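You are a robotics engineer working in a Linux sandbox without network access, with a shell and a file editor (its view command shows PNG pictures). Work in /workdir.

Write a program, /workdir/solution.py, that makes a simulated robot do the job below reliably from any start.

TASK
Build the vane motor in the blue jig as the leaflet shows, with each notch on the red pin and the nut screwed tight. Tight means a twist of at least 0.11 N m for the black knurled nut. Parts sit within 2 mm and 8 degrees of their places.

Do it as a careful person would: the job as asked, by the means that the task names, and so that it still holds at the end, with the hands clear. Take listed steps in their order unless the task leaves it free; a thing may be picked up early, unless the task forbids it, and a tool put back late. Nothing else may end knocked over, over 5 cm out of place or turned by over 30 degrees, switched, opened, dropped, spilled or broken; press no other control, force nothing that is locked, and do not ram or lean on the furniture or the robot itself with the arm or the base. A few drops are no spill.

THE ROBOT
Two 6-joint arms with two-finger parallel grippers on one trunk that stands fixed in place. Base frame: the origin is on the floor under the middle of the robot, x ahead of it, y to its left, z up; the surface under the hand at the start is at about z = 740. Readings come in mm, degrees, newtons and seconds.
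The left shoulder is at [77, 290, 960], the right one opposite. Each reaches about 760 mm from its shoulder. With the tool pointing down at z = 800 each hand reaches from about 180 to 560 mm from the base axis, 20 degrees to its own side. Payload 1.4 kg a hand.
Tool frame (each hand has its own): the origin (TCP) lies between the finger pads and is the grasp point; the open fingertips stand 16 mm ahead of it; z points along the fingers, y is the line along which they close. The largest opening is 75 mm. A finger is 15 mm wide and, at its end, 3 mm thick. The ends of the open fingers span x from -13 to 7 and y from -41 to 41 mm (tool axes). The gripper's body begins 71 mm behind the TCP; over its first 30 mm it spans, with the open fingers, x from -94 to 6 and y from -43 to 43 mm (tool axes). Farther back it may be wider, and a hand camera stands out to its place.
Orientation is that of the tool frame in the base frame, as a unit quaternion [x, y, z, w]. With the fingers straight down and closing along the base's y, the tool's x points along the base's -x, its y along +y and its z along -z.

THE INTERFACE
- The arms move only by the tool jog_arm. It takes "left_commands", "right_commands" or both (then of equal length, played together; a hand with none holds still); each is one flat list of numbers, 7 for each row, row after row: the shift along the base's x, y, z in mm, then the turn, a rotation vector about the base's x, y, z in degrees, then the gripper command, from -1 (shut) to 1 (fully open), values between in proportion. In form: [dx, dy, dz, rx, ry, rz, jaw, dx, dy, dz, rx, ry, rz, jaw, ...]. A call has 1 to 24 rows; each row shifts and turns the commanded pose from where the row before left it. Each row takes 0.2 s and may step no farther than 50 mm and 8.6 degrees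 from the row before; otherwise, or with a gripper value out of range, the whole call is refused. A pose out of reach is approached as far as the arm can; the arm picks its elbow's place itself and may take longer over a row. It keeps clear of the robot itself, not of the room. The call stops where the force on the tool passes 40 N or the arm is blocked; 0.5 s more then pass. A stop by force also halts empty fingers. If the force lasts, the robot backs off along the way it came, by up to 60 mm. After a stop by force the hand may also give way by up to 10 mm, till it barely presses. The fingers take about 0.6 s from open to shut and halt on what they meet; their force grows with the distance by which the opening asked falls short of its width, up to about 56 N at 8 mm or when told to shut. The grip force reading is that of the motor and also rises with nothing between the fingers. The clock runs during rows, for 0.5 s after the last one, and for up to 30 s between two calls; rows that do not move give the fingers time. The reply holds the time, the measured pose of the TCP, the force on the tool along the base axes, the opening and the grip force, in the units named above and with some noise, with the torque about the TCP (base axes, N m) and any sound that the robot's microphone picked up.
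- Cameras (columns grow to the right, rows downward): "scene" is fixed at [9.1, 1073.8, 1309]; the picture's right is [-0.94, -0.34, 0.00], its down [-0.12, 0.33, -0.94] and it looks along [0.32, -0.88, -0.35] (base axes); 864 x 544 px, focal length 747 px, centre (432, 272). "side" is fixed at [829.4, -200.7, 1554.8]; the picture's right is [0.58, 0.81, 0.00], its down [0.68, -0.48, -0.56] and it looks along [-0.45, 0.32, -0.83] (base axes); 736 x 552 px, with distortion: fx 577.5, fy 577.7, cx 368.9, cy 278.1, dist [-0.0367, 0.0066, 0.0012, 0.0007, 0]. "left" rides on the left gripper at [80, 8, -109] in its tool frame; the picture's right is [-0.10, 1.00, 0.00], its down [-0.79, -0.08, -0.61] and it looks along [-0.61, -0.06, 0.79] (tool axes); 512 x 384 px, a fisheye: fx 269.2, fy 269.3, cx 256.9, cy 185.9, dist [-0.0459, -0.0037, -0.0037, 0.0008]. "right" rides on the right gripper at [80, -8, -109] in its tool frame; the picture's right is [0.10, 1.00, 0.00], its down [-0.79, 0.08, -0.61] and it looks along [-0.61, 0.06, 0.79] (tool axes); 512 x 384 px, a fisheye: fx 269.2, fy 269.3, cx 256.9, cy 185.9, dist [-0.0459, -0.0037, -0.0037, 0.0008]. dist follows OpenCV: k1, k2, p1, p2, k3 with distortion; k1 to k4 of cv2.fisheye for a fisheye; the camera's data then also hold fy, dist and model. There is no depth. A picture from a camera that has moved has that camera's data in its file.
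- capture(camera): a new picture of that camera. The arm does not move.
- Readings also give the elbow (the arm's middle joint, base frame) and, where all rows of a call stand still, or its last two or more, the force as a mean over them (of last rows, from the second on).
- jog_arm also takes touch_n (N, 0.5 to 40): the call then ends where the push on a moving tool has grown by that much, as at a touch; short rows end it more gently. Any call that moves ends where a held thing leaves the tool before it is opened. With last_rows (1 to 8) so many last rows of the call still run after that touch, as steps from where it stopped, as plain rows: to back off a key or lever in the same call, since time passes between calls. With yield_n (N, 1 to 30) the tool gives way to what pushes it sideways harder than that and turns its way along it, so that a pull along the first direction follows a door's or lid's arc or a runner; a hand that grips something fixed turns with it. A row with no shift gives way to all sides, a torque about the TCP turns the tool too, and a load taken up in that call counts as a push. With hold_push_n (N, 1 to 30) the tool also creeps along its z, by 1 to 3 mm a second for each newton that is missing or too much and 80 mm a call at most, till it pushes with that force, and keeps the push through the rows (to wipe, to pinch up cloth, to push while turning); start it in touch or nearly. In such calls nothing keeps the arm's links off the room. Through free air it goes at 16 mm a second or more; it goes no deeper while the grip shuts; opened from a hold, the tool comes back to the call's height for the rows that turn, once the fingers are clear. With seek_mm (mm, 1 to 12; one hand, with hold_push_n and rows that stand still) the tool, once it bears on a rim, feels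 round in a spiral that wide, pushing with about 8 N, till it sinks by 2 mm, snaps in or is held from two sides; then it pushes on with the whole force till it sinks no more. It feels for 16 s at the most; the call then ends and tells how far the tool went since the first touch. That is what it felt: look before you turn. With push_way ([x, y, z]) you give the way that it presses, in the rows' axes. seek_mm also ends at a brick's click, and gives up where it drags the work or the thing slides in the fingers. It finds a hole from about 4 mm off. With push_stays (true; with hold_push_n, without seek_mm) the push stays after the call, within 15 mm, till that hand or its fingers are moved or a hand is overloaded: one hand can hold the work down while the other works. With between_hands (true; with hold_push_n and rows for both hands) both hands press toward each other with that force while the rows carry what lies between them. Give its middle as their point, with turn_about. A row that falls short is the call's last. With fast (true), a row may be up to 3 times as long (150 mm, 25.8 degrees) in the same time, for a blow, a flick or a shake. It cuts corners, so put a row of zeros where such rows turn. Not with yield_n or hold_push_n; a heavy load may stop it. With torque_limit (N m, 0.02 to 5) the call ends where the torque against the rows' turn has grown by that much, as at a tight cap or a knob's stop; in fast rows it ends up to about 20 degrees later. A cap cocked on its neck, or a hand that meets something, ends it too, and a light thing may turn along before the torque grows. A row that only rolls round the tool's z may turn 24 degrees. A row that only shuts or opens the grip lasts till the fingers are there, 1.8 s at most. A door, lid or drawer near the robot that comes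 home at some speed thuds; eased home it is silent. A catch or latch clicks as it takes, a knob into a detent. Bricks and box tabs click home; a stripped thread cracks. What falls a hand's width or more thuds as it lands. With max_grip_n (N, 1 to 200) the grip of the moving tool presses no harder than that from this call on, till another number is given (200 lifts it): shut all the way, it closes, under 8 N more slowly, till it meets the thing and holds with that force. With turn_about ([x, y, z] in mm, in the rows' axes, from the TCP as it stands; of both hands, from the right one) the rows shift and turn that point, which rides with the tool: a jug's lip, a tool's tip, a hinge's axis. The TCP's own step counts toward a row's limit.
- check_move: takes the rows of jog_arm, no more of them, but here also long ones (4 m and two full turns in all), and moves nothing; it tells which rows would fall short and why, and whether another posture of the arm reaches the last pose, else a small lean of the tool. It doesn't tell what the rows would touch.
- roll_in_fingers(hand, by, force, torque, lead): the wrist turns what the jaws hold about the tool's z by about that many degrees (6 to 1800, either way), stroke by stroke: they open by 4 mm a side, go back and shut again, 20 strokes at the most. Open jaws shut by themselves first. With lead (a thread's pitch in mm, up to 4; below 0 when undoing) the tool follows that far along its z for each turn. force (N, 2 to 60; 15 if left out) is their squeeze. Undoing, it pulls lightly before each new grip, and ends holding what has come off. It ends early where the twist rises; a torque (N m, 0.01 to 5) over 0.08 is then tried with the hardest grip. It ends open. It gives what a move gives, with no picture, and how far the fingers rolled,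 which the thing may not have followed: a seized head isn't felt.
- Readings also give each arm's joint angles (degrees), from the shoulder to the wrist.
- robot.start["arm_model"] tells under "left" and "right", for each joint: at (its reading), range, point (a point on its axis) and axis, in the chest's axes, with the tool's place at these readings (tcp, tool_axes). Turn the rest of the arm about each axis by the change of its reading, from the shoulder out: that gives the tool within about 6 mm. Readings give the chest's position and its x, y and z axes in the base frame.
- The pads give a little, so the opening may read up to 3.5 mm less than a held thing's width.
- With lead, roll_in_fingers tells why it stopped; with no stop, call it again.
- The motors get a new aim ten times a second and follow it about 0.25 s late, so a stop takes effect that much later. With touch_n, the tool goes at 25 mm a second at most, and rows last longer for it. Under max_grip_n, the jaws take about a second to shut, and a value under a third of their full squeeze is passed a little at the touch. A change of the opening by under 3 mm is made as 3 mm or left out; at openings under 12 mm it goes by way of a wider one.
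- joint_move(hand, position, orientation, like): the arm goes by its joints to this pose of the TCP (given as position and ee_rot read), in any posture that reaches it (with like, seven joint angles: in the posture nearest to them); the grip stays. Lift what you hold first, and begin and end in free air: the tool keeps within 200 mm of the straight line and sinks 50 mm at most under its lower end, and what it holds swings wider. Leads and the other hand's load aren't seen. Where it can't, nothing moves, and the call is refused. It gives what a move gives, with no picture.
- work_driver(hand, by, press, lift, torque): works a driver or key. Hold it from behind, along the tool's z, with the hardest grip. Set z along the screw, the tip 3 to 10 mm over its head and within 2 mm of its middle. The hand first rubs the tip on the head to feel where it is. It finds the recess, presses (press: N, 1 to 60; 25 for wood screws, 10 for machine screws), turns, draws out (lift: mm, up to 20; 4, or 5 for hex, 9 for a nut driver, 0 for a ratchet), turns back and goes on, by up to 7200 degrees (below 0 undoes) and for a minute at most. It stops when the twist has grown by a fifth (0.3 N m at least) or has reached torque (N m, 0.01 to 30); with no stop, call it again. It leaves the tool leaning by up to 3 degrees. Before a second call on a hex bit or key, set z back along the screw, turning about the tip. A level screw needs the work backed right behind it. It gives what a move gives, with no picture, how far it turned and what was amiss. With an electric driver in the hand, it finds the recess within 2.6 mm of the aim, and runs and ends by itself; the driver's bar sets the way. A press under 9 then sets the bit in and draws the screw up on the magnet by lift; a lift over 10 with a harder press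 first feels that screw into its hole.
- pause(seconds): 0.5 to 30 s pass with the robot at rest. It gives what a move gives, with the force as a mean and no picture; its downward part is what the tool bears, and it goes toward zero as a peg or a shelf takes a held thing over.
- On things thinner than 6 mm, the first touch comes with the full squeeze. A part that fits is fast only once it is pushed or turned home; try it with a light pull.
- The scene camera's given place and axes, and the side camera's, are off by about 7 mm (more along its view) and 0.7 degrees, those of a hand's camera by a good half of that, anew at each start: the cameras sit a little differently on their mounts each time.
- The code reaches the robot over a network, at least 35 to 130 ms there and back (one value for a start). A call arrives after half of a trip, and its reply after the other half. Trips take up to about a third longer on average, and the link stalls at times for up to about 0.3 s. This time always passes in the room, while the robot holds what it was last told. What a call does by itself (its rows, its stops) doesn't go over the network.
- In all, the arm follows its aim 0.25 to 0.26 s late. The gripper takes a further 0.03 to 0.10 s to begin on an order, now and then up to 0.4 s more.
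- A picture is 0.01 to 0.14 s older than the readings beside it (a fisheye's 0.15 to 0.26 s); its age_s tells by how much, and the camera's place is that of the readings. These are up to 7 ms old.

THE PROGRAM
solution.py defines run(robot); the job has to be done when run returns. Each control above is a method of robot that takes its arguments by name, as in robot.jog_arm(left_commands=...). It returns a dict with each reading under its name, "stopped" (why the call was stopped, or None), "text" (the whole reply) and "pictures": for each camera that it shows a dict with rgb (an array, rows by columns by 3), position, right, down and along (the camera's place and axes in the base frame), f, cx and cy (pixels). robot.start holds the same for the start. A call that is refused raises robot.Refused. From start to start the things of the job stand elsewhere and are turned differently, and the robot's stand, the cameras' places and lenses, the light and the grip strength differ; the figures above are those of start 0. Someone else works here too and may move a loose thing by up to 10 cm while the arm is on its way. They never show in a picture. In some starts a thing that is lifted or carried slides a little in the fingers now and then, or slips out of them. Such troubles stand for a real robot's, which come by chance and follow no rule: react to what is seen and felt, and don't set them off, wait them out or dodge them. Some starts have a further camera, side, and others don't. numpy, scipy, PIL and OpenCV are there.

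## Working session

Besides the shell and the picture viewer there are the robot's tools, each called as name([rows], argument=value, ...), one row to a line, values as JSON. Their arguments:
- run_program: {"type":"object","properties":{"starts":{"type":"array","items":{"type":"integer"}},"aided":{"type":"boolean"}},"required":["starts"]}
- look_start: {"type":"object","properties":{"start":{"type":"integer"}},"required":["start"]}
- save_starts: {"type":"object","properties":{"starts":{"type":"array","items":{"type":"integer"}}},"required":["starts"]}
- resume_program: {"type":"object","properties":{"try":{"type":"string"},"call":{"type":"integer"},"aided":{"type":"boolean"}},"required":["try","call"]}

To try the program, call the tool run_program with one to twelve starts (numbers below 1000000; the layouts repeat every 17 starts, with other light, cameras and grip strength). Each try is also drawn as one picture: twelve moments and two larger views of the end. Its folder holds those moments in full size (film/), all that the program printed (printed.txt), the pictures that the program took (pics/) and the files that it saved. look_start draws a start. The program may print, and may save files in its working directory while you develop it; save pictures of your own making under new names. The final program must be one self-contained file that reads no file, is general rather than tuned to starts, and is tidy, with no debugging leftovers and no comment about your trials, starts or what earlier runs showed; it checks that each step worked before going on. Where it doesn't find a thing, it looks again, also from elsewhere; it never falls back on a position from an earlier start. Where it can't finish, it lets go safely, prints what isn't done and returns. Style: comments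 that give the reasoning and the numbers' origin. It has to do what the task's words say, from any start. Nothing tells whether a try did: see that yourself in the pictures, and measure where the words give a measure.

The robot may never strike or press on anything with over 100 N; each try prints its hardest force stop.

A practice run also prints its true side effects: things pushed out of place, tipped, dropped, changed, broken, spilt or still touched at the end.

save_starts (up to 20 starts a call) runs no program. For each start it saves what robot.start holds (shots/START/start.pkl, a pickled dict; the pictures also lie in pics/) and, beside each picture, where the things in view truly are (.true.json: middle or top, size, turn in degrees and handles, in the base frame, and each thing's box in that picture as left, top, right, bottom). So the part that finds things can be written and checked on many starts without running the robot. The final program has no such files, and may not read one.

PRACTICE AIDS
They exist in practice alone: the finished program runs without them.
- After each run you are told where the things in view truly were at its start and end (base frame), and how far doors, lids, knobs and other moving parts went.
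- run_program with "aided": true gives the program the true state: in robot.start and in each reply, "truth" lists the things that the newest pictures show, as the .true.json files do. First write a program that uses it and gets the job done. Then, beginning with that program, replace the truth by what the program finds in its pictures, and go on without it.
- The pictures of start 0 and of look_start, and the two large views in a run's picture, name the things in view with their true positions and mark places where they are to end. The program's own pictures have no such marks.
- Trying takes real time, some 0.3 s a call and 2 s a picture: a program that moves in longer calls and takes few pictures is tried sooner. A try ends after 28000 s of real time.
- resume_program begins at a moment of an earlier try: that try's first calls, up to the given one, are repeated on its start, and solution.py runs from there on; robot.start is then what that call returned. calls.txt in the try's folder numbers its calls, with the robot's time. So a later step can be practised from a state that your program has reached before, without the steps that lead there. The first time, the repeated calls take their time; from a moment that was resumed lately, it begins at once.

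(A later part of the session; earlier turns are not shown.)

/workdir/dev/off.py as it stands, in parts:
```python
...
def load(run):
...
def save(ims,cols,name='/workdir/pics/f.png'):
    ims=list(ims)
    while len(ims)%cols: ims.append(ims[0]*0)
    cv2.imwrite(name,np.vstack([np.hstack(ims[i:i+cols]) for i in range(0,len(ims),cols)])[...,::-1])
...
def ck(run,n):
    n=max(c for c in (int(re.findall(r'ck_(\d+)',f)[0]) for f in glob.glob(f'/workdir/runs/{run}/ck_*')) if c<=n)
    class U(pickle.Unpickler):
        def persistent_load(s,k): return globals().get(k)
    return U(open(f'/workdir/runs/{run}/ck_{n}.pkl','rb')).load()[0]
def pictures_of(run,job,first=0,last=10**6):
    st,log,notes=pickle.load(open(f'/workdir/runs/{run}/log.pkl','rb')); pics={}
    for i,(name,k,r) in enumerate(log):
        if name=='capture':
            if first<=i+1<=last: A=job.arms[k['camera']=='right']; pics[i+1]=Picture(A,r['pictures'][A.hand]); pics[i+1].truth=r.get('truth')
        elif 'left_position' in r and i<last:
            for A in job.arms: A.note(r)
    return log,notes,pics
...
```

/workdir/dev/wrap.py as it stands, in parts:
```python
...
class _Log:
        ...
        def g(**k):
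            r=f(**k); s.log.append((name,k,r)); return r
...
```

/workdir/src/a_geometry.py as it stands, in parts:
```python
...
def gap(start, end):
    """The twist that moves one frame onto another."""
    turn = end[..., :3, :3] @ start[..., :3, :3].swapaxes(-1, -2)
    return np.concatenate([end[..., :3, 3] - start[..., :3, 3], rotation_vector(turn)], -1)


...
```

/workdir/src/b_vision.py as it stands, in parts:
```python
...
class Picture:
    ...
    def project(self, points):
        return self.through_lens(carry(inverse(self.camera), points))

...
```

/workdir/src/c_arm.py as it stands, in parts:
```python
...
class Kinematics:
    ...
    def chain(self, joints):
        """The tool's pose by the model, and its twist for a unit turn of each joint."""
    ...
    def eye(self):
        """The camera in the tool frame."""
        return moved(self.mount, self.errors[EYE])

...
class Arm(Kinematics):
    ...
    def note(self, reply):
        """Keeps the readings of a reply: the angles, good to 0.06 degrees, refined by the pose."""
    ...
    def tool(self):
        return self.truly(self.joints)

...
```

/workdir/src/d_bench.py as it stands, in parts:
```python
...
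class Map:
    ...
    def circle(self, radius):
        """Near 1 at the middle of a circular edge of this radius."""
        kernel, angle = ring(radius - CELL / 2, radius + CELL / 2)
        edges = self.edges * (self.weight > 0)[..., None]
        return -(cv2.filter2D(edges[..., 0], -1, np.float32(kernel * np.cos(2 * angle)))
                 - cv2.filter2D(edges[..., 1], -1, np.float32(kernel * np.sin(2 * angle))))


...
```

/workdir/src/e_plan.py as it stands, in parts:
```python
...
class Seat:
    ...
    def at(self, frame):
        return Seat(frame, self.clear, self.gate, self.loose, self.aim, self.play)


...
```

```bash
cd /workdir && ls runs | tail -22; cat dev/x8.py; cat runs/028*/trace.txt 2>/dev/null | head -40; ls -t dev | head
```

```text
018_start0
018_start5
019_start0
019_start5
020_start0
020_start5
021_start0
021_start5
022_start5
023_start5
024_start5
025_start119
025_start122
025_start124
025_start129
026_start137
026_start138
026_start140
026_start143
026_start147
026_start149
027_start147

def run(robot):
    job=Job(robot); a=job.arms[0]; job.bench.call(a)
    a.travel(own_pose(a,450,100,860,0,10))
    for elbow in (28,22,34,42):
        d=elbow-28
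        q=np.radians([21,67.5-0.6*d,28+d,83.5-0.4*d,90,110])
        a.follow([np.radians([21,50,55,75,90,110])]); a.follow([q]); print('elbow',elbow)
        for k in range(7):
            p=a.look(); print(k,a.reply['clock'],np.degrees(a.joints).round(1),a.reply['left_position'],a.reply['left_ft_force'],np.round(p.lens['position'],1))
            if k<4: a.note(robot.pause(seconds=0.5))
            else: a.queue([a.aim]*3); a.play()
ed.py
notched.pkl
t39.py
t40.py
t38.py
t37.py
x8.py
t36.py
t35.py
mock.py
```

```bash
cd /workdir && cat runs/027_start147/trace.txt; cat dev/t38.py dev/t37.py; python3 - <<'E'
import pickle
st,log,notes=pickle.load(open('/workdir/runs/027_start147/log.pkl','rb'))
for n,k,r in log[-6:]:
    print(n, {a:b for a,b in r.items() if a not in('pictures','truth','text')} if n!='capture' else {a:b for a,b in r['pictures']['left'].items() if a!='rgb'})
    print(r['text'][:600])
E
```

```text
elbow 28
0 12.3 [ 21.   69.1  25.5  84.5  90.1 110.1] [544.5, 70.2, 854.1] [7.4, -3.1, 0.2] [532.7  -9.2 962.3]
1 13.5 [ 21.   69.2  25.7  84.6  90.1 110.1] [543.2, 70.7, 852.7] [5.4, -1.6, 0.7] [532.4  -8.8 961.2]
2 14.8 [ 21.   69.2  25.7  84.6  90.1 110.1] [543.1, 70.8, 852.7] [3.9, -2.1, 0.7] [532.4  -8.7 961.1]
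3 16.1 [ 21.   69.2  25.7  84.6  90.1 110.1] [543.1, 70.9, 852.6] [4.1, -2.1, 0.7] [532.4  -8.7 961. ]
4 17.3 [ 21.   69.1  25.8  84.6  90.1 110.1] [543.1, 70.9, 852.6] [5.0, -1.9, 1.0] [532.4  -8.6 961. ]
5 18.7 [ 21.   69.1  25.8  84.6  90.1 110.1] [543.0, 71.0, 852.5] [4.0, -1.4, 1.3] [532.4  -8.6 960.9]
6 20.0 [ 21.   69.1  25.8  84.6  90.1 110.1] [543.0, 71.1, 852.5] [4.6, -2.4, 0.6] [532.4  -8.5 960.9]
elbow 22
0 25.9 [ 21.   73.8  20.4  87.4  90.  110.1] [540.7, 71.6, 835.0] [4.9, -2.3, -1.6] [533.6  -8.7 941.2]
1 27.1 [ 21.   73.1  20.4  86.7  90.  110.1] [544.8, 70.0, 841.2] [5.0, -1.6, -1.2] [535.4  -9.8 949.4]
2 28.4 [ 21.   73.1  20.9  86.6  90.  110.1] [543.8, 70.4, 839.2] [5.0, -2.5, -1.6] [535.1  -9.3 947.6]
3 29.6 [ 21.   73.1  20.9  86.6  90.  110.1] [543.7, 70.4, 839.2] [4.7, -2.3, 0.0] [535.1  -9.3 947.6]
4 30.9 [ 21.   73.1  20.9  86.6  90.  110.1] [543.7, 70.5, 839.3] [5.1, -2.4, -0.6] [535.   -9.3 947.6]
5 32.2 [ 21.   73.   21.   86.6  90.  110.1] [543.7, 70.5, 839.3] [5.3, -2.7, -1.1] [535.   -9.2 947.7]
6 33.6 [ 21.   73.   21.   86.6  90.  110.1] [543.7, 70.5, 839.3] [4.7, -1.8, -0.2] [535.   -9.2 947.7]
elbow 34
0 39.3 [ 20.9  63.4  32.8  81.8  90.  110. ] [540.1, 72.4, 872.0] [1.5, -1.0, 2.2] [526.6  -5.8 980.8]
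1 40.6 [ 20.9  63.4  32.8  81.8  90.  110.1] [540.1, 72.4, 871.8] [2.2, -1.0, 2.3] [526.6  -5.7 980.6]
2 41.8 [ 20.9  63.4  32.9  81.8  90.  110.1] [540.0, 72.5, 871.6] [2.4, -0.2, 1.9] [526.6  -5.7 980.4]
3 43.1 [ 20.9  63.4  32.9  81.8  90.  110.1] [539.9, 72.5, 871.5] [1.6, -1.3, 1.6] [526.5  -5.7 980.3]
4 44.4 [ 20.9  63.4  32.9  81.8  90.  110. ] [539.5, 72.7, 871.2] [0.9, -1.1, 2.0] [526.5  -5.6 980.2]
5 45.7 [ 20.9  63.4  32.9  81.8  90.  110. ] [539.4, 72.7, 871.0] [2.1, -1.0, 1.4] [526.5  -5.6 980. ]
6 47.1 [ 20.9  63.4  32.9  81.8  90.  110. ] [539.3, 72.8, 870.8] [1.1, -1.1, 0.6] [526.5  -5.6 979.8]
elbow 42
0 52.5 [ 21.   58.9  42.   78.2  90.  110.2] [527.8, 76.4, 868.8] [-2.4, 1.0, -0.7] [516.5  -2.7 977.8]
1 53.8 [ 21.   58.9  42.   78.2  90.  110.2] [527.8, 76.4, 868.8] [-2.4, 0.7, 0.2] [516.5  -2.7 977.7]
2 55.0 [ 21.   58.9  42.   78.2  90.  110.2] [527.8, 76.4, 868.7] [-2.0, 0.3, -0.4] [516.5  -2.7 977.7]
3 56.3 [ 21.   58.9  42.   78.2  90.  110.2] [527.8, 76.4, 868.7] [-1.7, 1.0, 0.3] [516.5  -2.7 977.6]
4 57.5 [ 21.   58.9  42.   78.2  90.  110.2] [527.8, 76.4, 868.6] [-1.5, 1.0, 0.3] [516.5  -2.7 977.6]
5 58.9 [ 21.   59.   41.9  78.2  90.  110.2] [527.8, 76.4, 868.6] [-1.9, 0.6, -0.3] [516.5  -2.7 977.5]
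6 60.3 [ 21.   59.   41.9  78.2  90.  110.2] [527.8, 76.4, 868.5] [-1.0, 0.5, -0.1] [516.5  -2.7 977.5]
exec(open('/workdir/dev/off.py').read())
run='026_start143'; job=ck(run,142); log,notes,pics=pictures_of(run,job,126,215); ims=[]
for c in (128,130,144,146,149,151,209,211):
    c=min(k for k in pics if k>=c); p=pics[c]; t=[t for t in p.truth if 'cylinder' in t['name']][0]; g=upright(t['centre'][0]+10,t['centre'][1],t['centre'][2]-12,t['yaw']+180)
    f=locate(CYLINDER,g,p,20); u=p.project(carry(f.frame,[[0,0,15]]))[0].astype(int); x0=int(np.clip(u[0]-75,0,362)); y0=int(np.clip(u[1]-70,0,244))
    print(c,t['yaw'],f.support,f.frame[:3,3]); ims.append(cv2.resize(((p.rgb[y0:y0+140,x0:x0+150]/255)**.6*255).astype(np.uint8),None,fx=2.6,fy=2.6,interpolation=cv2.INTER_CUBIC))
save(ims,4)
exec(open('/workdir/dev/off.py').read())
run='027_start147'; job=ck('026_start147',34); log,notes,pics=pictures_of(run,job); b=job.bench; J=b.calibration.jig
L=[l for l in open(f'/workdir/runs/{run}/trace.txt') if not l.startswith('elbow')]
for (c,p),l in zip(pics.items(),L):
    a=p.arm; best=None
    for dz in (0,-20,-40,20):
        for g in search(JIG,raised(J,dz),[p],45,3,(0,))[:3]:
            f=Fit(JIG,g,[p],spread(20,5),reach=6)
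            if best is None or f.support>best.support: best=f
    T=J@inverse(best.frame)@p.tool
    print(l.split('] [')[0].strip(),log[c-2][2]['left_position'],log[c-2][2]['left_ft_force'][0],round(best.support,2),report(gap(p.tool,T))[[0,1,2,4]])
capture {'position': array([516.5,  -2.7, 977.6]), 'right': array([-0.9938,  0.1107, -0.0149]), 'down': array([0.0787, 0.789 , 0.6094]), 'along': array([ 0.0792,  0.6044, -0.7927]), 'f': 269.2, 'cx': 256.9, 'cy': 185.9, 'fy': 269.3, 'dist': array([-0.0459, -0.0037, -0.0037,  0.0008]), 'model': 'fisheye', 'age_s': 0.23}
taken
jog_arm {'stopped': None, 'clock': 58.9, 'left_position': [527.8, 76.4, 868.6], 'left_ee_rot': [-0.702, 0.712, -0.007, 0.003], 'left_ft_force': [-1.9, 0.6, -0.3], 'left_mean force': [-2.17, 0.87, 0.3], 'left_ft_torque': [-0.02, 0.01, 0.02], 'left_grip_width': 75.0, 'left_finger_force': 0.1, 'left_joint angles': [21.0, 59.0, 0.0, 41.9, 78.2, 90.0, 110.2], 'left_elbow': [290.1, 212.0, 1096.1], 'right_position': [248.1, -330.1, 949.5], 'right_ee_rot': [0.003, 1.0, 0.0, 0.003], 'right_ft_force': [1.2, 0.8, 0.5], 'right_mean force': [1.47, 0.27, 0.34], 'right_ft_torque': [0.01, 0.03, 0.02], 'right_grip_width': 75.0, 'right_finger_force': 0.0, 'right_joint angles': [-7.5, -8.1, 0.0, 119.0, 68.8, 89.9, -7.2], 'right_elbow': [43.0, -298.1, 1221.1], "left joints allow a turn about the tool's z of": [20.0, 0.0], 'chest position': [0.0, 0.0, 960.0], 'chest axes': [[1.0, 0.0, 0.0], [0.0, 1.0, 0.0], [0.0, 0.0, 1.0]]}
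clock: 58.9
left_position: [527.8, 76.4, 868.6]
left_ee_rot: [-0.702, 0.712, -0.007, 0.003]
left_ft_force: [-1.9, 0.6, -0.3]
left_mean force: [-2.17, 0.87, 0.3]
left_ft_torque: [-0.02, 0.01, 0.02]
left_grip_width: 75.0
left_finger_force: 0.1
left_joint angles: [21.0, 59.0, 0.0, 41.9, 78.2, 90.0, 110.2]
left_elbow: [290.1, 212.0, 1096.1]
right_position: [248.1, -330.1, 949.5]
right_ee_rot: [0.003, 1.0, 0.0, 0.003]
right_ft_force: [1.2, 0.8, 0.5]
right_mean force: [1.47, 0.27, 0.34]
right_ft_torque: [0.01, 0.03, 0.02]
right_grip_width: 75.0
right_finger_force: 0.0
right_joint angles: [-7.5, -8.1
capture {'position': array([516.5,  -2.7, 977.5]), 'right': array([-0.9938,  0.1107, -0.0149]), 'down': array([0.0788, 0.7889, 0.6094]), 'along': array([ 0.0792,  0.6044, -0.7927]), 'f': 269.2, 'cx': 256.9, 'cy': 185.9, 'fy': 269.3, 'dist': array([-0.0459, -0.0037, -0.0037,  0.0008]), 'model': 'fisheye', 'age_s': 0.227}
taken
jog_arm {'stopped': None, 'clock': 60.3, 'left_position': [527.8, 76.4, 868.5], 'left_ee_rot': [-0.702, 0.712, -0.007, 0.003], 'left_ft_force': [-1.0, 0.5, -0.1], 'left_mean force': [-2.28, 1.12, 0.28], 'left_ft_torque': [0.0, 0.05, 0.03], 'left_grip_width': 75.0, 'left_finger_force': 0.0, 'left_joint angles': [21.0, 59.0, 0.0, 41.9, 78.2, 90.0, 110.2], 'left_elbow': [290.1, 212.0, 1096.1], 'right_position': [248.1, -330.1, 949.5], 'right_ee_rot': [0.003, 1.0, 0.0, 0.003], 'right_ft_force': [1.2, 0.8, 0.0], 'right_mean force': [1.52, 0.24, 0.34], 'right_ft_torque': [0.02, 0.04, -0.05], 'right_grip_width': 75.0, 'right_finger_force': 0.0, 'right_joint angles': [-7.5, -8.1, 0.0, 119.0, 68.8, 89.9, -7.2], 'right_elbow': [43.0, -298.1, 1221.1], "left joints allow a turn about the tool's z of": [20.0, 0.0], 'chest position': [0.0, 0.0, 960.0], 'chest axes': [[1.0,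 0.0, 0.0], [0.0, 1.0, 0.0], [0.0, 0.0, 1.0]]}
clock: 60.3
left_position: [527.8, 76.4, 868.5]
left_ee_rot: [-0.702, 0.712, -0.007, 0.003]
left_ft_force: [-1.0, 0.5, -0.1]
left_mean force: [-2.28, 1.12, 0.28]
left_ft_torque: [0.0, 0.05, 0.03]
left_grip_width: 75.0
left_finger_force: 0.0
left_joint angles: [21.0, 59.0, 0.0, 41.9, 78.2, 90.0, 110.2]
left_elbow: [290.1, 212.0, 1096.1]
right_position: [248.1, -330.1, 949.5]
right_ee_rot: [0.003, 1.0, 0.0, 0.003]
right_ft_force: [1.2, 0.8, 0.0]
right_mean force: [1.52, 0.24, 0.34]
right_ft_torque: [0.02, 0.04, -0.05]
right_grip_width: 75.0
right_finger_force: 0.0
right_joint angles: [-7.5, -8.1
capture {'position': array([516.5,  -2.7, 977.5]), 'right': array([-0.9938,  0.1107, -0.0148]), 'down': array([0.0788, 0.7889, 0.6094]), 'along': array([ 0.0791,  0.6044, -0.7927]), 'f': 269.2, 'cx': 256.9, 'cy': 185.9, 'fy': 269.3, 'dist': array([-0.0459, -0.0037, -0.0037,  0.0008]), 'model': 'fisheye', 'age_s': 0.204}
taken
jog_arm {'stopped': None, 'clock': 61.6, 'left_position': [527.8, 76.4, 868.5], 'left_ee_rot': [-0.702, 0.712, -0.007, 0.003], 'left_ft_force': [-2.0, 1.5, -0.3], 'left_mean force': [-1.96, 0.81, 0.3], 'left_ft_torque': [-0.01, 0.06, -0.01], 'left_grip_width': 75.0, 'left_finger_force': 0.1, 'left_joint angles': [21.0, 59.0, 0.0, 41.9, 78.2, 90.0, 110.2], 'left_elbow': [290.1, 212.0, 1096.1], 'right_position': [248.1, -330.1, 949.5], 'right_ee_rot': [0.003, 1.0, 0.0, 0.003], 'right_ft_force': [1.5, 0.0, 1.0], 'right_mean force': [1.49, 0.19, 0.35], 'right_ft_torque': [0.0, -0.01, -0.01], 'right_grip_width': 75.0, 'right_finger_force': 0.0, 'right_joint angles': [-7.5, -8.1, 0.0, 119.0, 68.8, 89.9, -7.2], 'right_elbow': [43.0, -298.1, 1221.1], "left joints allow a turn about the tool's z of": [20.0, 0.0], 'chest position':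 [0.0, 0.0, 960.0], 'chest axes': [[1.0, 0.0, 0.0], [0.0, 1.0, 0.0], [0.0, 0.0, 1.0]]}
clock: 61.6
left_position: [527.8, 76.4, 868.5]
left_ee_rot: [-0.702, 0.712, -0.007, 0.003]
left_ft_force: [-2.0, 1.5, -0.3]
left_mean force: [-1.96, 0.81, 0.3]
left_ft_torque: [-0.01, 0.06, -0.01]
left_grip_width: 75.0
left_finger_force: 0.1
left_joint angles: [21.0, 59.0, 0.0, 41.9, 78.2, 90.0, 110.2]
left_elbow: [290.1, 212.0, 1096.1]
right_position: [248.1, -330.1, 949.5]
right_ee_rot: [0.003, 1.0, 0.0, 0.003]
right_ft_force: [1.5, 0.0, 1.0]
right_mean force: [1.49, 0.19, 0.35]
right_ft_torque: [0.0, -0.01, -0.01]
right_grip_width: 75.0
right_finger_force: 0.0
right_joint angles: [-7.5, -8
```

```bash
cd /workdir && python3 dev/t37.py; cat dev/t36.py dev/t35.py
```

```text
0 12.3 [ 21.   69.1  25.5  84.5  90.1 110.1 [544.5, 70.2, 854.1] 7.4 0.96 [13.  -6.3 24.5 -4.5]
1 13.5 [ 21.   69.2  25.7  84.6  90.1 110.1 [543.2, 70.7, 852.7] 5.4 0.94 [-4.9  1.4 -1.1  0.1]
2 14.8 [ 21.   69.2  25.7  84.6  90.1 110.1 [543.1, 70.8, 852.7] 3.9 0.94 [-4.9  1.5 -1.   0.1]
3 16.1 [ 21.   69.2  25.7  84.6  90.1 110.1 [543.1, 70.9, 852.6] 4.1 0.94 [-5.   1.5 -1.   0.1]
4 17.3 [ 21.   69.1  25.8  84.6  90.1 110.1 [543.1, 70.9, 852.6] 5.0 0.94 [-4.8  1.5 -1.5  0.2]
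5 18.7 [ 21.   69.1  25.8  84.6  90.1 110.1 [543.0, 71.0, 852.5] 4.0 0.94 [-4.7  1.6 -1.6  0.3]
6 20.0 [ 21.   69.1  25.8  84.6  90.1 110.1 [543.0, 71.1, 852.5] 4.6 0.92 [-4.9  1.7 -1.5  0.2]
0 25.9 [ 21.   73.8  20.4  87.4  90.  110.1 [540.7, 71.6, 835.0] 4.9 0.95 [23.5 -9.9 41.8 -6.9]
1 27.1 [ 21.   73.1  20.4  86.7  90.  110.1 [544.8, 70.0, 841.2] 5.0 0.94 [12.8 -5.6 25.6 -4.9]
2 28.4 [ 21.   73.1  20.9  86.6  90.  110.1 [543.8, 70.4, 839.2] 5.0 0.93 [-9.3  4.3 -2.   0. ]
3 29.6 [ 21.   73.1  20.9  86.6  90.  110.1 [543.7, 70.4, 839.2] 4.7 0.95 [-9.2  4.4 -2.   0.1]
4 30.9 [ 21.   73.1  20.9  86.6  90.  110.1 [543.7, 70.5, 839.3] 5.1 0.94 [-9.3  4.4 -2.  -0. ]
5 32.2 [ 21.   73.   21.   86.6  90.  110.1 [543.7, 70.5, 839.3] 5.3 0.95 [-9.2  4.2 -1.8 -0. ]
6 33.6 [ 21.   73.   21.   86.6  90.  110.1 [543.7, 70.5, 839.3] 4.7 0.95 [-9.2  4.2 -2.   0. ]
0 39.3 [ 20.9  63.4  32.8  81.8  90.  110. [540.1, 72.4, 872.0] 1.5 0.94 [-2.2  0.8  0.6 -0.3]
1 40.6 [ 20.9  63.4  32.8  81.8  90.  110.1 [540.1, 72.4, 871.8] 2.2 0.95 [-1.9  0.8  0.5 -0.1]
2 41.8 [ 20.9  63.4  32.9  81.8  90.  110.1 [540.0, 72.5, 871.6] 2.4 0.95 [-1.5  0.5 -0.1  0.1]
3 43.1 [ 20.9  63.4  32.9  81.8  90.  110.1 [539.9, 72.5, 871.5] 1.6 0.93 [-2.7  1.1  1.5 -0.5]
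4 44.4 [ 20.9  63.4  32.9  81.8  90.  110. [539.5, 72.7, 871.2] 0.9 0.93 [-2.3  1.1  1.1 -0.4]
5 45.7 [ 20.9  63.4  32.9  81.8  90.  110. [539.4, 72.7, 871.0] 2.1 0.93 [-2.4  1.1  1.6 -0.5]
6 47.1 [ 20.9  63.4  32.9  81.8  90.  110. [539.3, 72.8, 870.8] 1.1 0.92 [-2.1  1.1  1.  -0.3]
0 52.5 [ 21.   58.9  42.   78.2  90.  110.2 [527.8, 76.4, 868.8] -2.4 0.93 [-1.   2.   1.2 -0.4]
1 53.8 [ 21.   58.9  42.   78.2  90.  110.2 [527.8, 76.4, 868.8] -2.4 0.94 [-1.1  2.   1.1 -0.4]
2 55.0 [ 21.   58.9  42.   78.2  90.  110.2 [527.8, 76.4, 868.7] -2.0 0.95 [-0.9  1.8  1.1 -0.3]
3 56.3 [ 21.   58.9  42.   78.2  90.  110.2 [527.8, 76.4, 868.7] -1.7 0.93 [-1.   1.9  1.3 -0.4]
4 57.5 [ 21.   58.9  42.   78.2  90.  110.2 [527.8, 76.4, 868.6] -1.5 0.93 [-1.   2.   1.2 -0.4]
5 58.9 [ 21.   59.   41.9  78.2  90.  110.2 [527.8, 76.4, 868.6] -1.9 0.94 [-1.2  2.   1.4 -0.5]
6 60.3 [ 21.   59.   41.9  78.2  90.  110.2 [527.8, 76.4, 868.5] -1.0 0.94 [-0.8  1.9  1.  -0.3]
exec(open('/workdir/dev/off.py').read())
run='026_start147'; job=ck(run,215); log,notes,pics=pictures_of(run,job,205,305); b=job.bench; J=b.calibration.jig; ims=[]
for c in (217,227,237,247,257,267,277,287,289,291,300):
    p=pics[c]; a=p.arm; best=None
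    for dz in (0,-20,-40):
        for g in search(JIG,raised(J,dz),[p],50,2.5,(-6,-3,0,3,6))[:3]:
            f=Fit(JIG,g,[p],spread(20,5),blockers=b.stack(g),reach=6)
            if best is None or f.support>best.support: best=f
    T=J@inverse(best.frame)@p.tool; q=a.joints_for(T)[0]
    print(c,round(best.support,2),best.count,report(gap(p.tool,T)),np.degrees(p.joints).round(1),np.degrees(q-p.joints).round(1),log[c-2][2]['left_ft_force'],p.lens['age_s'],round(log[c-2][2]['clock']-log[c-3][2].get('clock',log[c-4][2].get('clock',0)),1),len(log[c-2][1]['left_commands'])//7)
    ims.append(cv2.resize(p.rgb[:280].astype(np.uint8),None,fx=.9,fy=.9))
save(ims[:9],3)
exec(open('/workdir/dev/off.py').read())
run='026_start137'; job=ck(run,79); log,notes,pics=pictures_of(run,job,80,90); b=job.bench
R=[t for t in b.loose if t.shape is ROTOR][0]
shape = Shape('holder', *HOLDER.prisms, *(Prism((4, 10), 4, 27, (s, 0)) for s in VANE_SLOTS))
F={}
for c in (82,84):
    p=pics[c]; f=locate(shape,b.holder.frame,p,14,(-3,0,3)); F[c]=f.frame; print(c,f.count,f.support,report(gap(b.holder.frame,f.frame)),np.degrees(p.joints),p.arm.levers(p.joints))
r=locate(ROTOR,R.frame,pics[82],16,all_yaws(ROTOR)); print(r.frame[:3,3],r.support,np.sqrt(np.diag(np.linalg.inv(r.information)))[:3])
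print('rotor in tool at 84, by readings',(inverse(pics[84].tool)@r.frame@pose((0,0,49.5)))[:3,3],'by holder',(inverse(pics[84].tool)@F[84]@inverse(F[82])@r.frame@pose((0,0,49.5)))[:3,3])
print(np.reshape(log[82][1]['right_commands'],(-1,7)).round(1)); print(log[82][2]['text'][:900])
```

```bash
cd /workdir && cat > dev/t41.py <<'E'
exec(open('/workdir/dev/off.py').read())
rows=[]
for run in sorted(glob.glob('/workdir/runs/02[56]_*')):
    run=run.split('/')[-1]; st,log,notes=pickle.load(open(f'/workdir/runs/{run}/log.pkl','rb')); job=ck(run,len(log))
    J=job.bench.calibration.jig; at={n[1]:n for n in notes if n[0]=='jig'}
    for i,(name,k,r) in enumerate(log):
        if name=='capture':
            A=job.arms[k['camera']=='right']
            if i+1 in at:
                cam=A.tool()@A.eye(); f=cam@at[i+1][3]; g=gap(J,f); d=r['pictures'][A.hand]
                rc=A.chain(A.joints)[0]@A.mount
                rows.append((np.degrees(A.joints[2]),np.linalg.norm(g[:3]),np.degrees(np.linalg.norm(g[3:])),*(d['position']-rc[:3,3]),int(run.split('start')[1]),i+1))
        elif 'left_position' in r:
            for A in job.arms: A.note(r)
R=np.array(rows)
for lo,hi in ((0,25),(25,30),(30,35),(35,40),(40,50),(50,60),(60,80),(80,180)):
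    s=R[(R[:,0]>=lo)&(R[:,0]<hi)]
    if len(s): print(lo,hi,len(s),np.percentile(s[:,1],[50,90,100]),np.percentile(s[:,2],[50,90,100]))
print(R[(R[:,0]>35)&(R[:,2]>1.0)])
E
python3 dev/t41.py
```

```text
0 25 8 [2.33 3.65 3.83] [0.36 0.61 0.81]
25 30 19 [2.54 3.03 4.07] [0.19 0.5  0.97]
30 35 29 [2.56 3.28 3.87] [0.3  0.71 1.11]
35 40 27 [2.51 3.85 4.62] [0.38 0.65 0.76]
40 50 143 [2.53 3.15 4.6 ] [0.36 0.61 0.87]
50 60 99 [2.36 3.37 4.69] [0.39 0.63 1.29]
60 80 160 [1.68 3.5  5.15] [0.42 0.87 1.65]
80 180 162 [2.2  3.62 4.34] [0.48 1.21 1.43]
[[ 62.4    3.11   1.12  -0.41   1.19  -0.07 119.   348.  ]
 [ 62.6    3.23   1.4   -0.43   1.09   0.33 119.   355.  ]
 [ 62.07   2.66   1.6   -0.16   1.09   0.07 119.   365.  ]
 [ 62.4    2.83   1.53  -0.6    1.02   0.06 119.   372.  ]
 [ 62.39   3.28   1.6   -0.25   1.14   0.19 119.   379.  ]
 [ 62.27   2.99   1.65  -0.49   0.84   0.3  119.   386.  ]
 [ 61.75   3.23   1.65  -0.24   0.98   0.23 119.   393.  ]
 [ 61.57   3.43   1.58  -0.36   1.09  -0.11 119.   400.  ]
 [ 61.33   3.46   1.56  -0.27   0.93  -0.09 119.   407.  ]
 [ 61.9    2.97   1.44  -0.29   1.05   0.02 119.   417.  ]
 [ 62.7    3.18   1.45  -0.35   0.99   0.14 119.   427.  ]
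 [ 63.1    3.52   1.45  -0.34   1.28   0.19 119.   437.  ]
 [ 64.59   3.67   1.47  -0.37   0.79   0.23 119.   446.  ]
 [ 65.3    3.58   1.44  -0.29   1.07  -0.24 119.   455.  ]
 [102.92   3.38   1.23  -0.04  -0.98  -0.2  124.   300.  ]
 [103.47   3.42   1.22   0.06  -0.97  -0.17 124.   307.  ]
 [103.38   3.88   1.25  -0.13  -0.82  -0.1  124.   314.  ]
 [103.29   3.87   1.11  -0.12  -0.97  -0.39 124.   321.  ]
 [103.31   3.62   1.43  -0.12  -1.07  -0.09 124.   328.  ]
 [103.81   3.6    1.33  -0.1   -1.    -0.03 124.   335.  ]
 [103.22   3.57   1.35  -0.    -0.93  -0.09 124.   342.  ]
 [102.9    3.76   1.4   -0.01  -0.75  -0.41 124.   349.  ]
 [102.27   3.66   1.25  -0.25  -0.88   0.01 124.   357.  ]
 [103.22   3.51   1.26  -0.02  -0.99  -0.33 124.   363.  ]
 [102.98   3.84   1.37   0.12  -0.95  -0.47 124.   370.  ]
 [102.48   3.51   1.27   0.06  -1.11  -0.04 124.   377.  ]
 [104.01   3.54   1.36  -0.04  -0.99  -0.07 124.   384.  ]
 [104.28   3.42   1.05  -0.1   -0.97  -0.28 124.   391.  ]
 [103.76   3.74   1.26  -0.1   -0.89  -0.27 124.   399.  ]
 [103.65   3.8    1.14   0.08  -0.54  -0.18 124.   405.  ]
 [104.06   3.34   1.23  -0.04  -0.78  -0.14 124.   412.  ]
 [103.79   3.89   1.28  -0.16  -0.93  -0.28 124.   420.  ]
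 [102.68   3.51   1.32  -0.    -0.92  -0.44 124.   427.  ]
 [ 73.99   1.6    1.07  -0.31   1.27   0.07 143.   310.  ]
 [ 60.33   2.89   1.5   -0.08   0.07   0.44 143.   346.  ]
 [ 55.11   1.8    1.29  -0.03   0.26  -0.09 143.   349.  ]
 [ 91.15   1.84   1.03   1.17  -0.14  -0.01 149.   129.  ]
 [ 84.42   0.66   1.34   1.03   1.37  -0.16 149.   255.  ]
 [ 81.53   0.54   1.1    0.94   1.18  -0.31 149.   260.  ]]
```

```bash
cd /workdir && grep -l surveyed dev/*.py; for f in $(grep -l "job.plan" dev/*.py); do echo "## $f"; cat $f; done
```

```text
dev/off.py
dev/t24.py
dev/t32.py
dev/t33.py
dev/t34.py
## dev/x2.py

def run(robot):
    job=resumed(robot); B=job.bench; jig=B.calibration.jig
    for a in job.arms: a.bias*=0
    way=job.plan(VANE,None); h=Hand(B,way); A=h.arm
    h.see_held=lambda p:None
    grip=A.grip
    def grip2(o):
        grip(o); h.sight(3); h.at=inverse(A.tool())@h.thing.frame
    A.grip=grip2; h.take(); A.grip=grip; h.held=h.at; h.held[1,3]=0
    print('held',report(gap(inverse(way.grip.hold),h.held)))
    h.place=inverse(h.jig)@way.seat.frame; slot=inverse(B.built[2].frame)@h.place
    def see(tag=''):
        p=A.look(); S=B.stack(h.jig); h.jig=Fit(JIG,h.jig,[p],spread(3,.7),blockers=S,reach=6).frame; S=B.stack(h.jig)
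        f=Fit(ROTOR,h.jig@h.place@inverse(slot),[p],spread([1,1,.3],[.2,.2,4]),blockers=[S[3],Thing(VANE,p.tool@h.held)])
        h.place=inverse(h.jig)@f.frame@slot
        print('   ',tag,'miss',report(h.miss()),'rotor',round(f.support,2),round(yaw_of(f.frame),1))
    A.travel(h.target(40),14); see()
    rng=np.random.default_rng(0); pt=h.held[:3,3]
    for trial in range(12):
        tilt=(0,8)[trial%2]; n0=len(LOG.log)
        print('trial',trial,'tilt',tilt)
        A.line(pose((*rng.normal(size=2)*2,0))@h.target(33),30)
        def goal(rise,off,tilt):
            F=h.jig@raised(h.place,rise); u=F[:3,1]
            col=A.slopes_at(pt)[:3,1]; lead=-col/col[2]*(rise-23.3); lead[2]=0
            return moved(F,np.r_[-u*off-lead,np.cross(UP,u)*np.radians(tilt)])@inverse(h.held),u
        off=1.6*(tilt>0)
        A.line(goal(26.5,off,tilt)[0],30)
        for k in range(3):
            see('hover'); g,u=goal(h.miss()[2],off,tilt)
            e=gap(A.tool()@pose(pt),g@pose(pt))
            if np.hypot(*e[:2])<0.5 and 24<h.miss()[2]<30: break
            A.settle(goal(np.clip(h.miss()[2],26,28),off,tilt)[0],pt,(0.4,2,2.0),4)
        col=A.slopes_at(pt)[2,1]; d=np.zeros(6); d[1]=(h.miss()[2]-23.3+4)/-col+TRAIL[1]
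        base=A.joints+A.bias; A.send([base+d/2,base+d,base+d,base+d]); see('dip')
        if tilt and h.miss()[2]>21:
            for f in (2,4):
                A.send([A.joints+A.pushing(u*f-UP*3,pt)]*4); see('drag %d'%f)
                if h.miss()[2]<21: break
        print('  calls',len(LOG.log)-n0,'IN' if h.miss()[2]<21 else 'out',A.reply['left_ft_force'])
        A.relax(); A.line(raised(A.tool(),8),30)
```

```bash
cd /workdir && cat dev/t24.py dev/t32.py dev/t33.py dev/t34.py; cat lay.py; python3 lay.py 2>/dev/null | head -60
```

```text
exec(open('/workdir/dev/off.py').read())
for s in range(17):
    job=surveyed(s); b=job.bench
    if s in(0,5) or 1:
        b.loose=[t for t in b.loose if t.shape is HOLDER]
        g=Grips(job.arms,NUT); C=g.costs(raised(b.calibration.jig,72),(0,8),50,b.obstacles()); out=[]
        for (arm,lean,_),c in zip(g.kinds,C):
            c=c-abs(lean-1)/20
            L=[max(map(len,''.join('x' if v else ' ' for v in np.tile(c<th,2)).split() or ['']))*6 for th in(.7,3)]
            if L[1]>60: out.append('%s%d:%d/%d'%(arm.hand[0],lean,*L))
        print(s,b.calibration.jig[:2,3].round(),*out)
exec(open('/workdir/dev/off.py').read())
ims=[]
for s in [int(a) for a in sys.argv[1:]]:
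    job=surveyed(s); log,notes,pics=pictures_of(SURVEYS[s],job); P=list(pics.values())
    for h in (20,):
        acc=0;w=0
        for p in P:
            m=Map(p,h); acc=acc+m.rgb*m.weight[...,None]; w=w+m.weight
        im=(acc/(w[...,None]+1e-3)); im=((im/255)**.7*255).astype(np.uint8)[::-1,::-1]
        ims.append(np.ascontiguousarray(im))
save(ims,2)
exec(open('/workdir/dev/off.py').read())
for s in range(17):
    job=surveyed(s); log,notes,pics=pictures_of(SURVEYS[s],job); P=list(pics.values()); b=job.bench
    rows=(GRID[:,0,0]>b.corners[0,0])&(GRID[:,0,0]<b.corners[1,0])
    V=[Map(p,0) for p in P]
    share=sum(((v.warm>0.2)*v.weight)[rows].sum(0) for v in V)/(sum(v.weight[rows].sum(0) for v in V)+1e-3)
    y=GRID[0,:,1]; j=b.calibration.jig[1,3]
    ok=y>b.corners[1,1]-20
    out=[round(float(y[ok][np.argmax(share[ok]>t)]-j)) for t in (.3,.5,.7,.8)]
    print(s,'jig',round(j),'rim',round(b.corners[1,1]-j),out,'max',share[ok].max().round(2),'right',share[y<b.corners[0,1]].max().round(2))
exec(open('/workdir/dev/off.py').read())
ims=[]
for s in (16,2,10):
    job=surveyed(s); log,notes,pics=pictures_of(SURVEYS[s],job); P=list(pics.values()); b=job.bench; j=b.calibration.jig
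    for p in (P[1],P[3]):
        im=cv2.resize(((p.rgb[:280,:300]/255)**.7*255).astype(np.uint8),None,fx=2,fy=2,interpolation=cv2.INTER_CUBIC)
        for (y,z,c) in ((186,760,(255,0,255)),(186,740,(0,255,255)),(166,740,(255,255,0))):
            for u in p.project(np.array([[x,j[1,3]+y,z] for x in range(250,650,25)])): cv2.circle(im,tuple(int(v) for v in u*2+.5),2,c,-1)
        ims.append(im)
save([ims[i] for i in (0,2,4,1,3,5)],3)
import json,glob,pickle
for s in range(17):
    th={}
    for f in glob.glob(f'shots/{s}/pics/*.true.json'):
        for t in json.load(open(f))['things']:
            th[(t['name'],tuple(t['centre']))]=t
    st=pickle.load(open(f'shots/{s}/start.pkl','rb'))
    print('== start',s,[c for c in ('scene','side','left','right') if c in st['pictures']], st['left_position'],st['right_position'],st['chest position'], st['pictures']['scene']['position'])
    for k in sorted(th):
        t=th[k]
        if any(w in t['name'] for w in ('bearing','plate','cylinder','rotor','vane','nut','holder','jig','leaf')):
            print('   ',t['name'],t['centre'],t['size'],t['yaw'],t['tilt'],{k:v for k,v in t.items() if k not in('name','centre','size','yaw','tilt','box','foot_top_z')})
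== start 0 ['scene', 'side', 'left', 'right'] [304.8, 138.8, 984.5] [286.7, -169.4, 1008.7] [-0.1, -0.1, 960.1] [   9.1 1073.8 1309. ]
    ball bearing [331.0, -7.0, 744.0] [28.0, 28.0, 8.0] 112.0 0 {}
    ball bearing [503.0, -141.0, 744.0] [28.0, 28.0, 8.0] -51.0 0 {}
    black knurled nut [581.0, -177.0, 748.0] [27.0, 27.0, 16.0] 7.0 0 {}
    bronze end plate [451.0, 224.0, 745.0] [58.0, 58.0, 10.0] -91.0 180 {}
    bronze end plate [552.0, 177.0, 745.0] [58.0, 58.0, 10.0] -141.0 0 {}
    dark motor cylinder [399.0, 74.0, 752.0] [58.0, 58.0, 24.0] 69.0 0 {}
    fibre vane [443.0, -35.0, 755.0] [10.0, 4.0, 23.0] -102.0 0 {}
    fibre vane [477.0, -42.0, 755.0] [10.0, 4.0, 23.0] -102.0 0 {}
    fibre vane [510.0, -49.0, 755.0] [10.0, 4.0, 23.0] -102.0 0 {}
    fibre vane [543.0, -56.0, 755.0] [10.0, 4.0, 23.0] -102.0 0 {}
    nylon parts holder [522.0, -52.0, 756.0] [48.0, 192.0, 33.0] 78.0 0 {}
    slotted rotor [322.0, 137.0, 778.0] [40.0, 40.0, 76.0] -178.0 0 {}
== start 1 ['scene', 'side', 'left', 'right'] [259.4, 465.9, 982.5] [251.3, -102.4, 1006.2] [-0.3, 0.1, 960.0] [ 168.7 -641.9 1195.1]
    ball bearing [322.0, -99.0, 744.0] [28.0, 28.0, 8.0] -117.0 0 {}
    ball bearing [454.0, -171.0, 744.0] [28.0, 28.0, 8.0] 55.0 0 {}
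    black knurled nut [495.0, 192.0, 748.0] [27.0, 27.0, 16.0] 79.0 0 {}
    bronze end plate [358.0, 225.0, 745.0] [58.0, 58.0, 10.0] -86.0 180 {}
    bronze end plate [586.0, 159.0, 745.0] [58.0, 58.0, 10.0] -17.0 0 {}
    dark motor cylinder [395.0, 93.0, 752.0] [58.0, 58.0, 24.0] -53.0 0 {}
    fibre vane [423.0, -27.0, 755.0] [10.0, 4.0, 23.0] -91.0 0 {}
    fibre vane [457.0, -28.0, 755.0] [10.0, 4.0, 23.0] -91.0 0 {}
    fibre vane [491.0, -29.0, 755.0] [10.0, 4.0, 23.0] -91.0 0 {}
    fibre vane [525.0, -29.0, 755.0] [10.0, 4.0, 23.0] -91.0 0 {}
    nylon parts holder [503.0, -29.0, 756.0] [48.0, 192.0, 33.0] 89.0 0 {}
    slotted rotor [578.0, -128.0, 778.0] [40.0, 40.0, 76.0] 1.0 0 {}
    wooden bar holder [603.0, 572.0, 768.0] [210.0, 100.0, 16.0] -90.0 0 {}
== start 2 ['scene', 'side', 'left', 'right'] [266.5, 64.2, 984.8] [317.3, -233.2, 1030.7] [-0.1, -0.0, 959.9] [ 180.9  600.2 1234.9]
    ball bearing [370.0, -82.0, 744.0] [28.0, 28.0, 8.0] -81.0 0 {}
    ball bearing [606.0, -93.0, 744.0] [28.0, 28.0, 8.0] 19.0 0 {}
    black knurled nut [487.0, -297.0, 748.0] [27.0, 27.0, 16.0] 28.0 0 {}
    bronze end plate [458.0, 66.0, 745.0] [58.0, 58.0, 10.0] -85.0 180 {}
    bronze end plate [595.0, 93.0, 745.0] [58.0, 58.0, 10.0] -5.0 0 {}
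    dark motor cylinder [571.0, 9.0, 752.0] [58.0, 58.0, 24.0] 49.0 0 {}
    fibre vane [399.0, -168.0, 755.0] [10.0, 4.0, 23.0] -109.0 0 {}
    fibre vane [431.0, -179.0, 755.0] [10.0, 4.0, 23.0] -109.0 0 {}
    fibre vane [463.0, -190.0, 755.0] [10.0, 4.0, 23.0] -109.0 0 {}
    fibre vane [495.0, -202.0, 755.0] [10.0, 4.0, 23.0] -109.0 0 {}
    nylon parts holder [475.0, -194.0, 756.0] [48.0, 192.0, 33.0] 71.0 0 {}
    slotted rotor [380.0, 1.0, 778.0] [40.0, 40.0, 76.0] 178.0 0 {}
== start 3 ['scene', 'side', 'left', 'right'] [290.8, 415.8, 1005.0] [277.0, -186.4, 1022.7] [0.0, -0.1, 960.0] [ 116.6 -722.  1177.5]
    ball bearing [430.0, -280.0, 744.0] [28.0, 28.0, 8.0] 125.0 0 {}
    ball bearing [545.0, 40.0, 744.0] [28.0, 28.0, 8.0] -153.0 0 {}
    black knurled nut [272.0, -35.0, 748.0] [27.0, 27.0, 16.0] 94.0 0 {}
    bronze end plate [443.0, 110.0, 745.0] [58.0, 58.0, 10.0] -68.0 180 {}
    bronze end plate [527.0, 127.0, 745.0] [58.0, 58.0, 10.0] -89.0 0 {}
    dark motor cylinder [376.0, -5.0, 752.0] [58.0, 58.0, 24.0] -25.0 0 {}
    fibre vane [352.0, -174.0, 755.0] [10.0, 4.0, 23.0] -88.0 0 {}
    fibre vane [386.0, -173.0, 755.0] [10.0, 4.0, 23.0] -88.0 0 {}
    fibre vane [420.0, -172.0, 755.0] [10.0, 4.0, 23.0] -88.0 0 {}
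    fibre vane [454.0, -170.0, 755.0] [10.0, 4.0, 23.0] -88.0 0 {}
    nylon parts holder [432.0, -171.0, 756.0] [48.0, 192.0, 33.0] 92.0 0 {}
    slotted rotor [296.0, -176.0, 778.0] [40.0, 40.0, 76.0] -91.0 0 {}
    wooden bar holder [553.0, 472.0, 768.0] [210.0, 100.0, 16.0] -90.0 0 {}
== start 4 ['scene', 'side', 'left', 'right'] [264.6, 87.0, 1025.0] [300.5, -143.7, 984.0] [0.1, 0.1, 960.0] [  75.3 -670.  1117. ]
    ball bearing [319.0, -101.0, 744.0] [28.0, 28.0, 8.0] 79.0 0 {}
    ball bearing [433.0, 141.0, 744.0] [28.0, 28.0, 8.0] -159.0 0 {}
    black knurled nut [256.0, -117.0, 748.0] [27.0, 27.0, 16.0] -57.0 0 {}
    bronze end plate [339.0, 217.0, 745.0] [58.0, 58.0, 10.0] -75.0 180 {}
    bronze end plate [438.0, 221.0, 745.0] [58.0, 58.0, 10.0] -95.0 0 {}
```

```bash
cd /workdir && grep -n -A14 '== cylinder' runs/026_start140/trace.txt | cut -c1-170 | head -50; cat > dev/t42.py <<'E'
exec(open('/workdir/dev/off.py').read())
run='026_start140'; job=ck(run,85); log,notes,pics=pictures_of(run,job,1,110); ims=[]
print([(c,p.camera[:3,3].round()) for c,p in pics.items() if p.camera[0,3]<175])
for c in map(int,sys.argv[1:]):
    p=pics[c]; im=cv2.resize(((p.rgb[:384]/255)**.6*255).astype(np.uint8),None,fx=1.3,fy=1.3)
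    for x,z,col in ((160,850,(255,0,255)),(140,830,(255,255,0)),(120,830,(0,255,255))):
        for u in p.project(np.array([[x,y,z] for y in range(-300,300,10)],float)): cv2.circle(im,tuple(int(v) for v in u*1.3),1,col,-1)
    ims.append(im)
if ims: save(ims,2)
E
python3 dev/t42.py
```

```text
81:== cylinder call 93 right (0, 1.0) cost 3.2 at [173.  20.] to [196. 196. 740.] yaws [6, -30]
82-   check holder 226 0.88 [ 0.9  7.3 -1.6  0.2  0.2  0.5] z 740.6
83-   check cylinder 285 0.27 [  3.7   2.8  -1.3   0.    0.1 -13.3] z 738.7
84-!! the cylinder is not where it was
85-!! STOP call 101 ['clock: 215.3', "left hand out of reach, approached as far as the arm can: row 4 (row 4: the arm would meet the robot's body; short by 13.0 mm and 8.
86-Going on from the measured pose: it found no way there; nothing moved
87-Not done: fit the cylinder, fit the vane, fit the vane, fit the vane, fit the vane, fit the upper plate, fit the bearing, fit the nut, tighten the nut. Stopped because
[(3, array([ 155.,  204., 1076.])), (15, array([140., 216., 927.])), (20, array([ 158., -191., 1059.])), (30, array([146.,   3., 924.])), (77, array([166.,  52., 971.])), (79, array([162.,  50., 929.])), (82, array([163.,  49., 908.])), (96, array([ 93.,   3., 967.]))]
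```

```bash
cd /workdir && python3 dev/t42.py 15 30 82 96; sed -n 85p runs/026_start140/trace.txt; grep -n 'STOP' runs/026_start137/trace.txt | cut -c1-500
```

```text
[(3, array([ 155.,  204., 1076.])), (15, array([140., 216., 927.])), (20, array([ 158., -191., 1059.])), (30, array([146.,   3., 924.])), (77, array([166.,  52., 971.])), (79, array([162.,  50., 929.])), (82, array([163.,  49., 908.])), (96, array([ 93.,   3., 967.]))]
!! STOP call 101 ['clock: 215.3', "left hand out of reach, approached as far as the arm can: row 4 (row 4: the arm would meet the robot's body; short by 13.0 mm and 8.0 degrees)", "left joints allow a turn about the tool's z of: [50.0, -190.0]"]
114:!! STOP call 145 ['clock: 327.2', "left hand out of reach, approached as far as the arm can: row 6 (row 6: the arm would meet the robot's body; short by 5.0 mm and 7.0 degrees)", "left joints allow a turn about the tool's z of: [0.0, -100.0]"]
```

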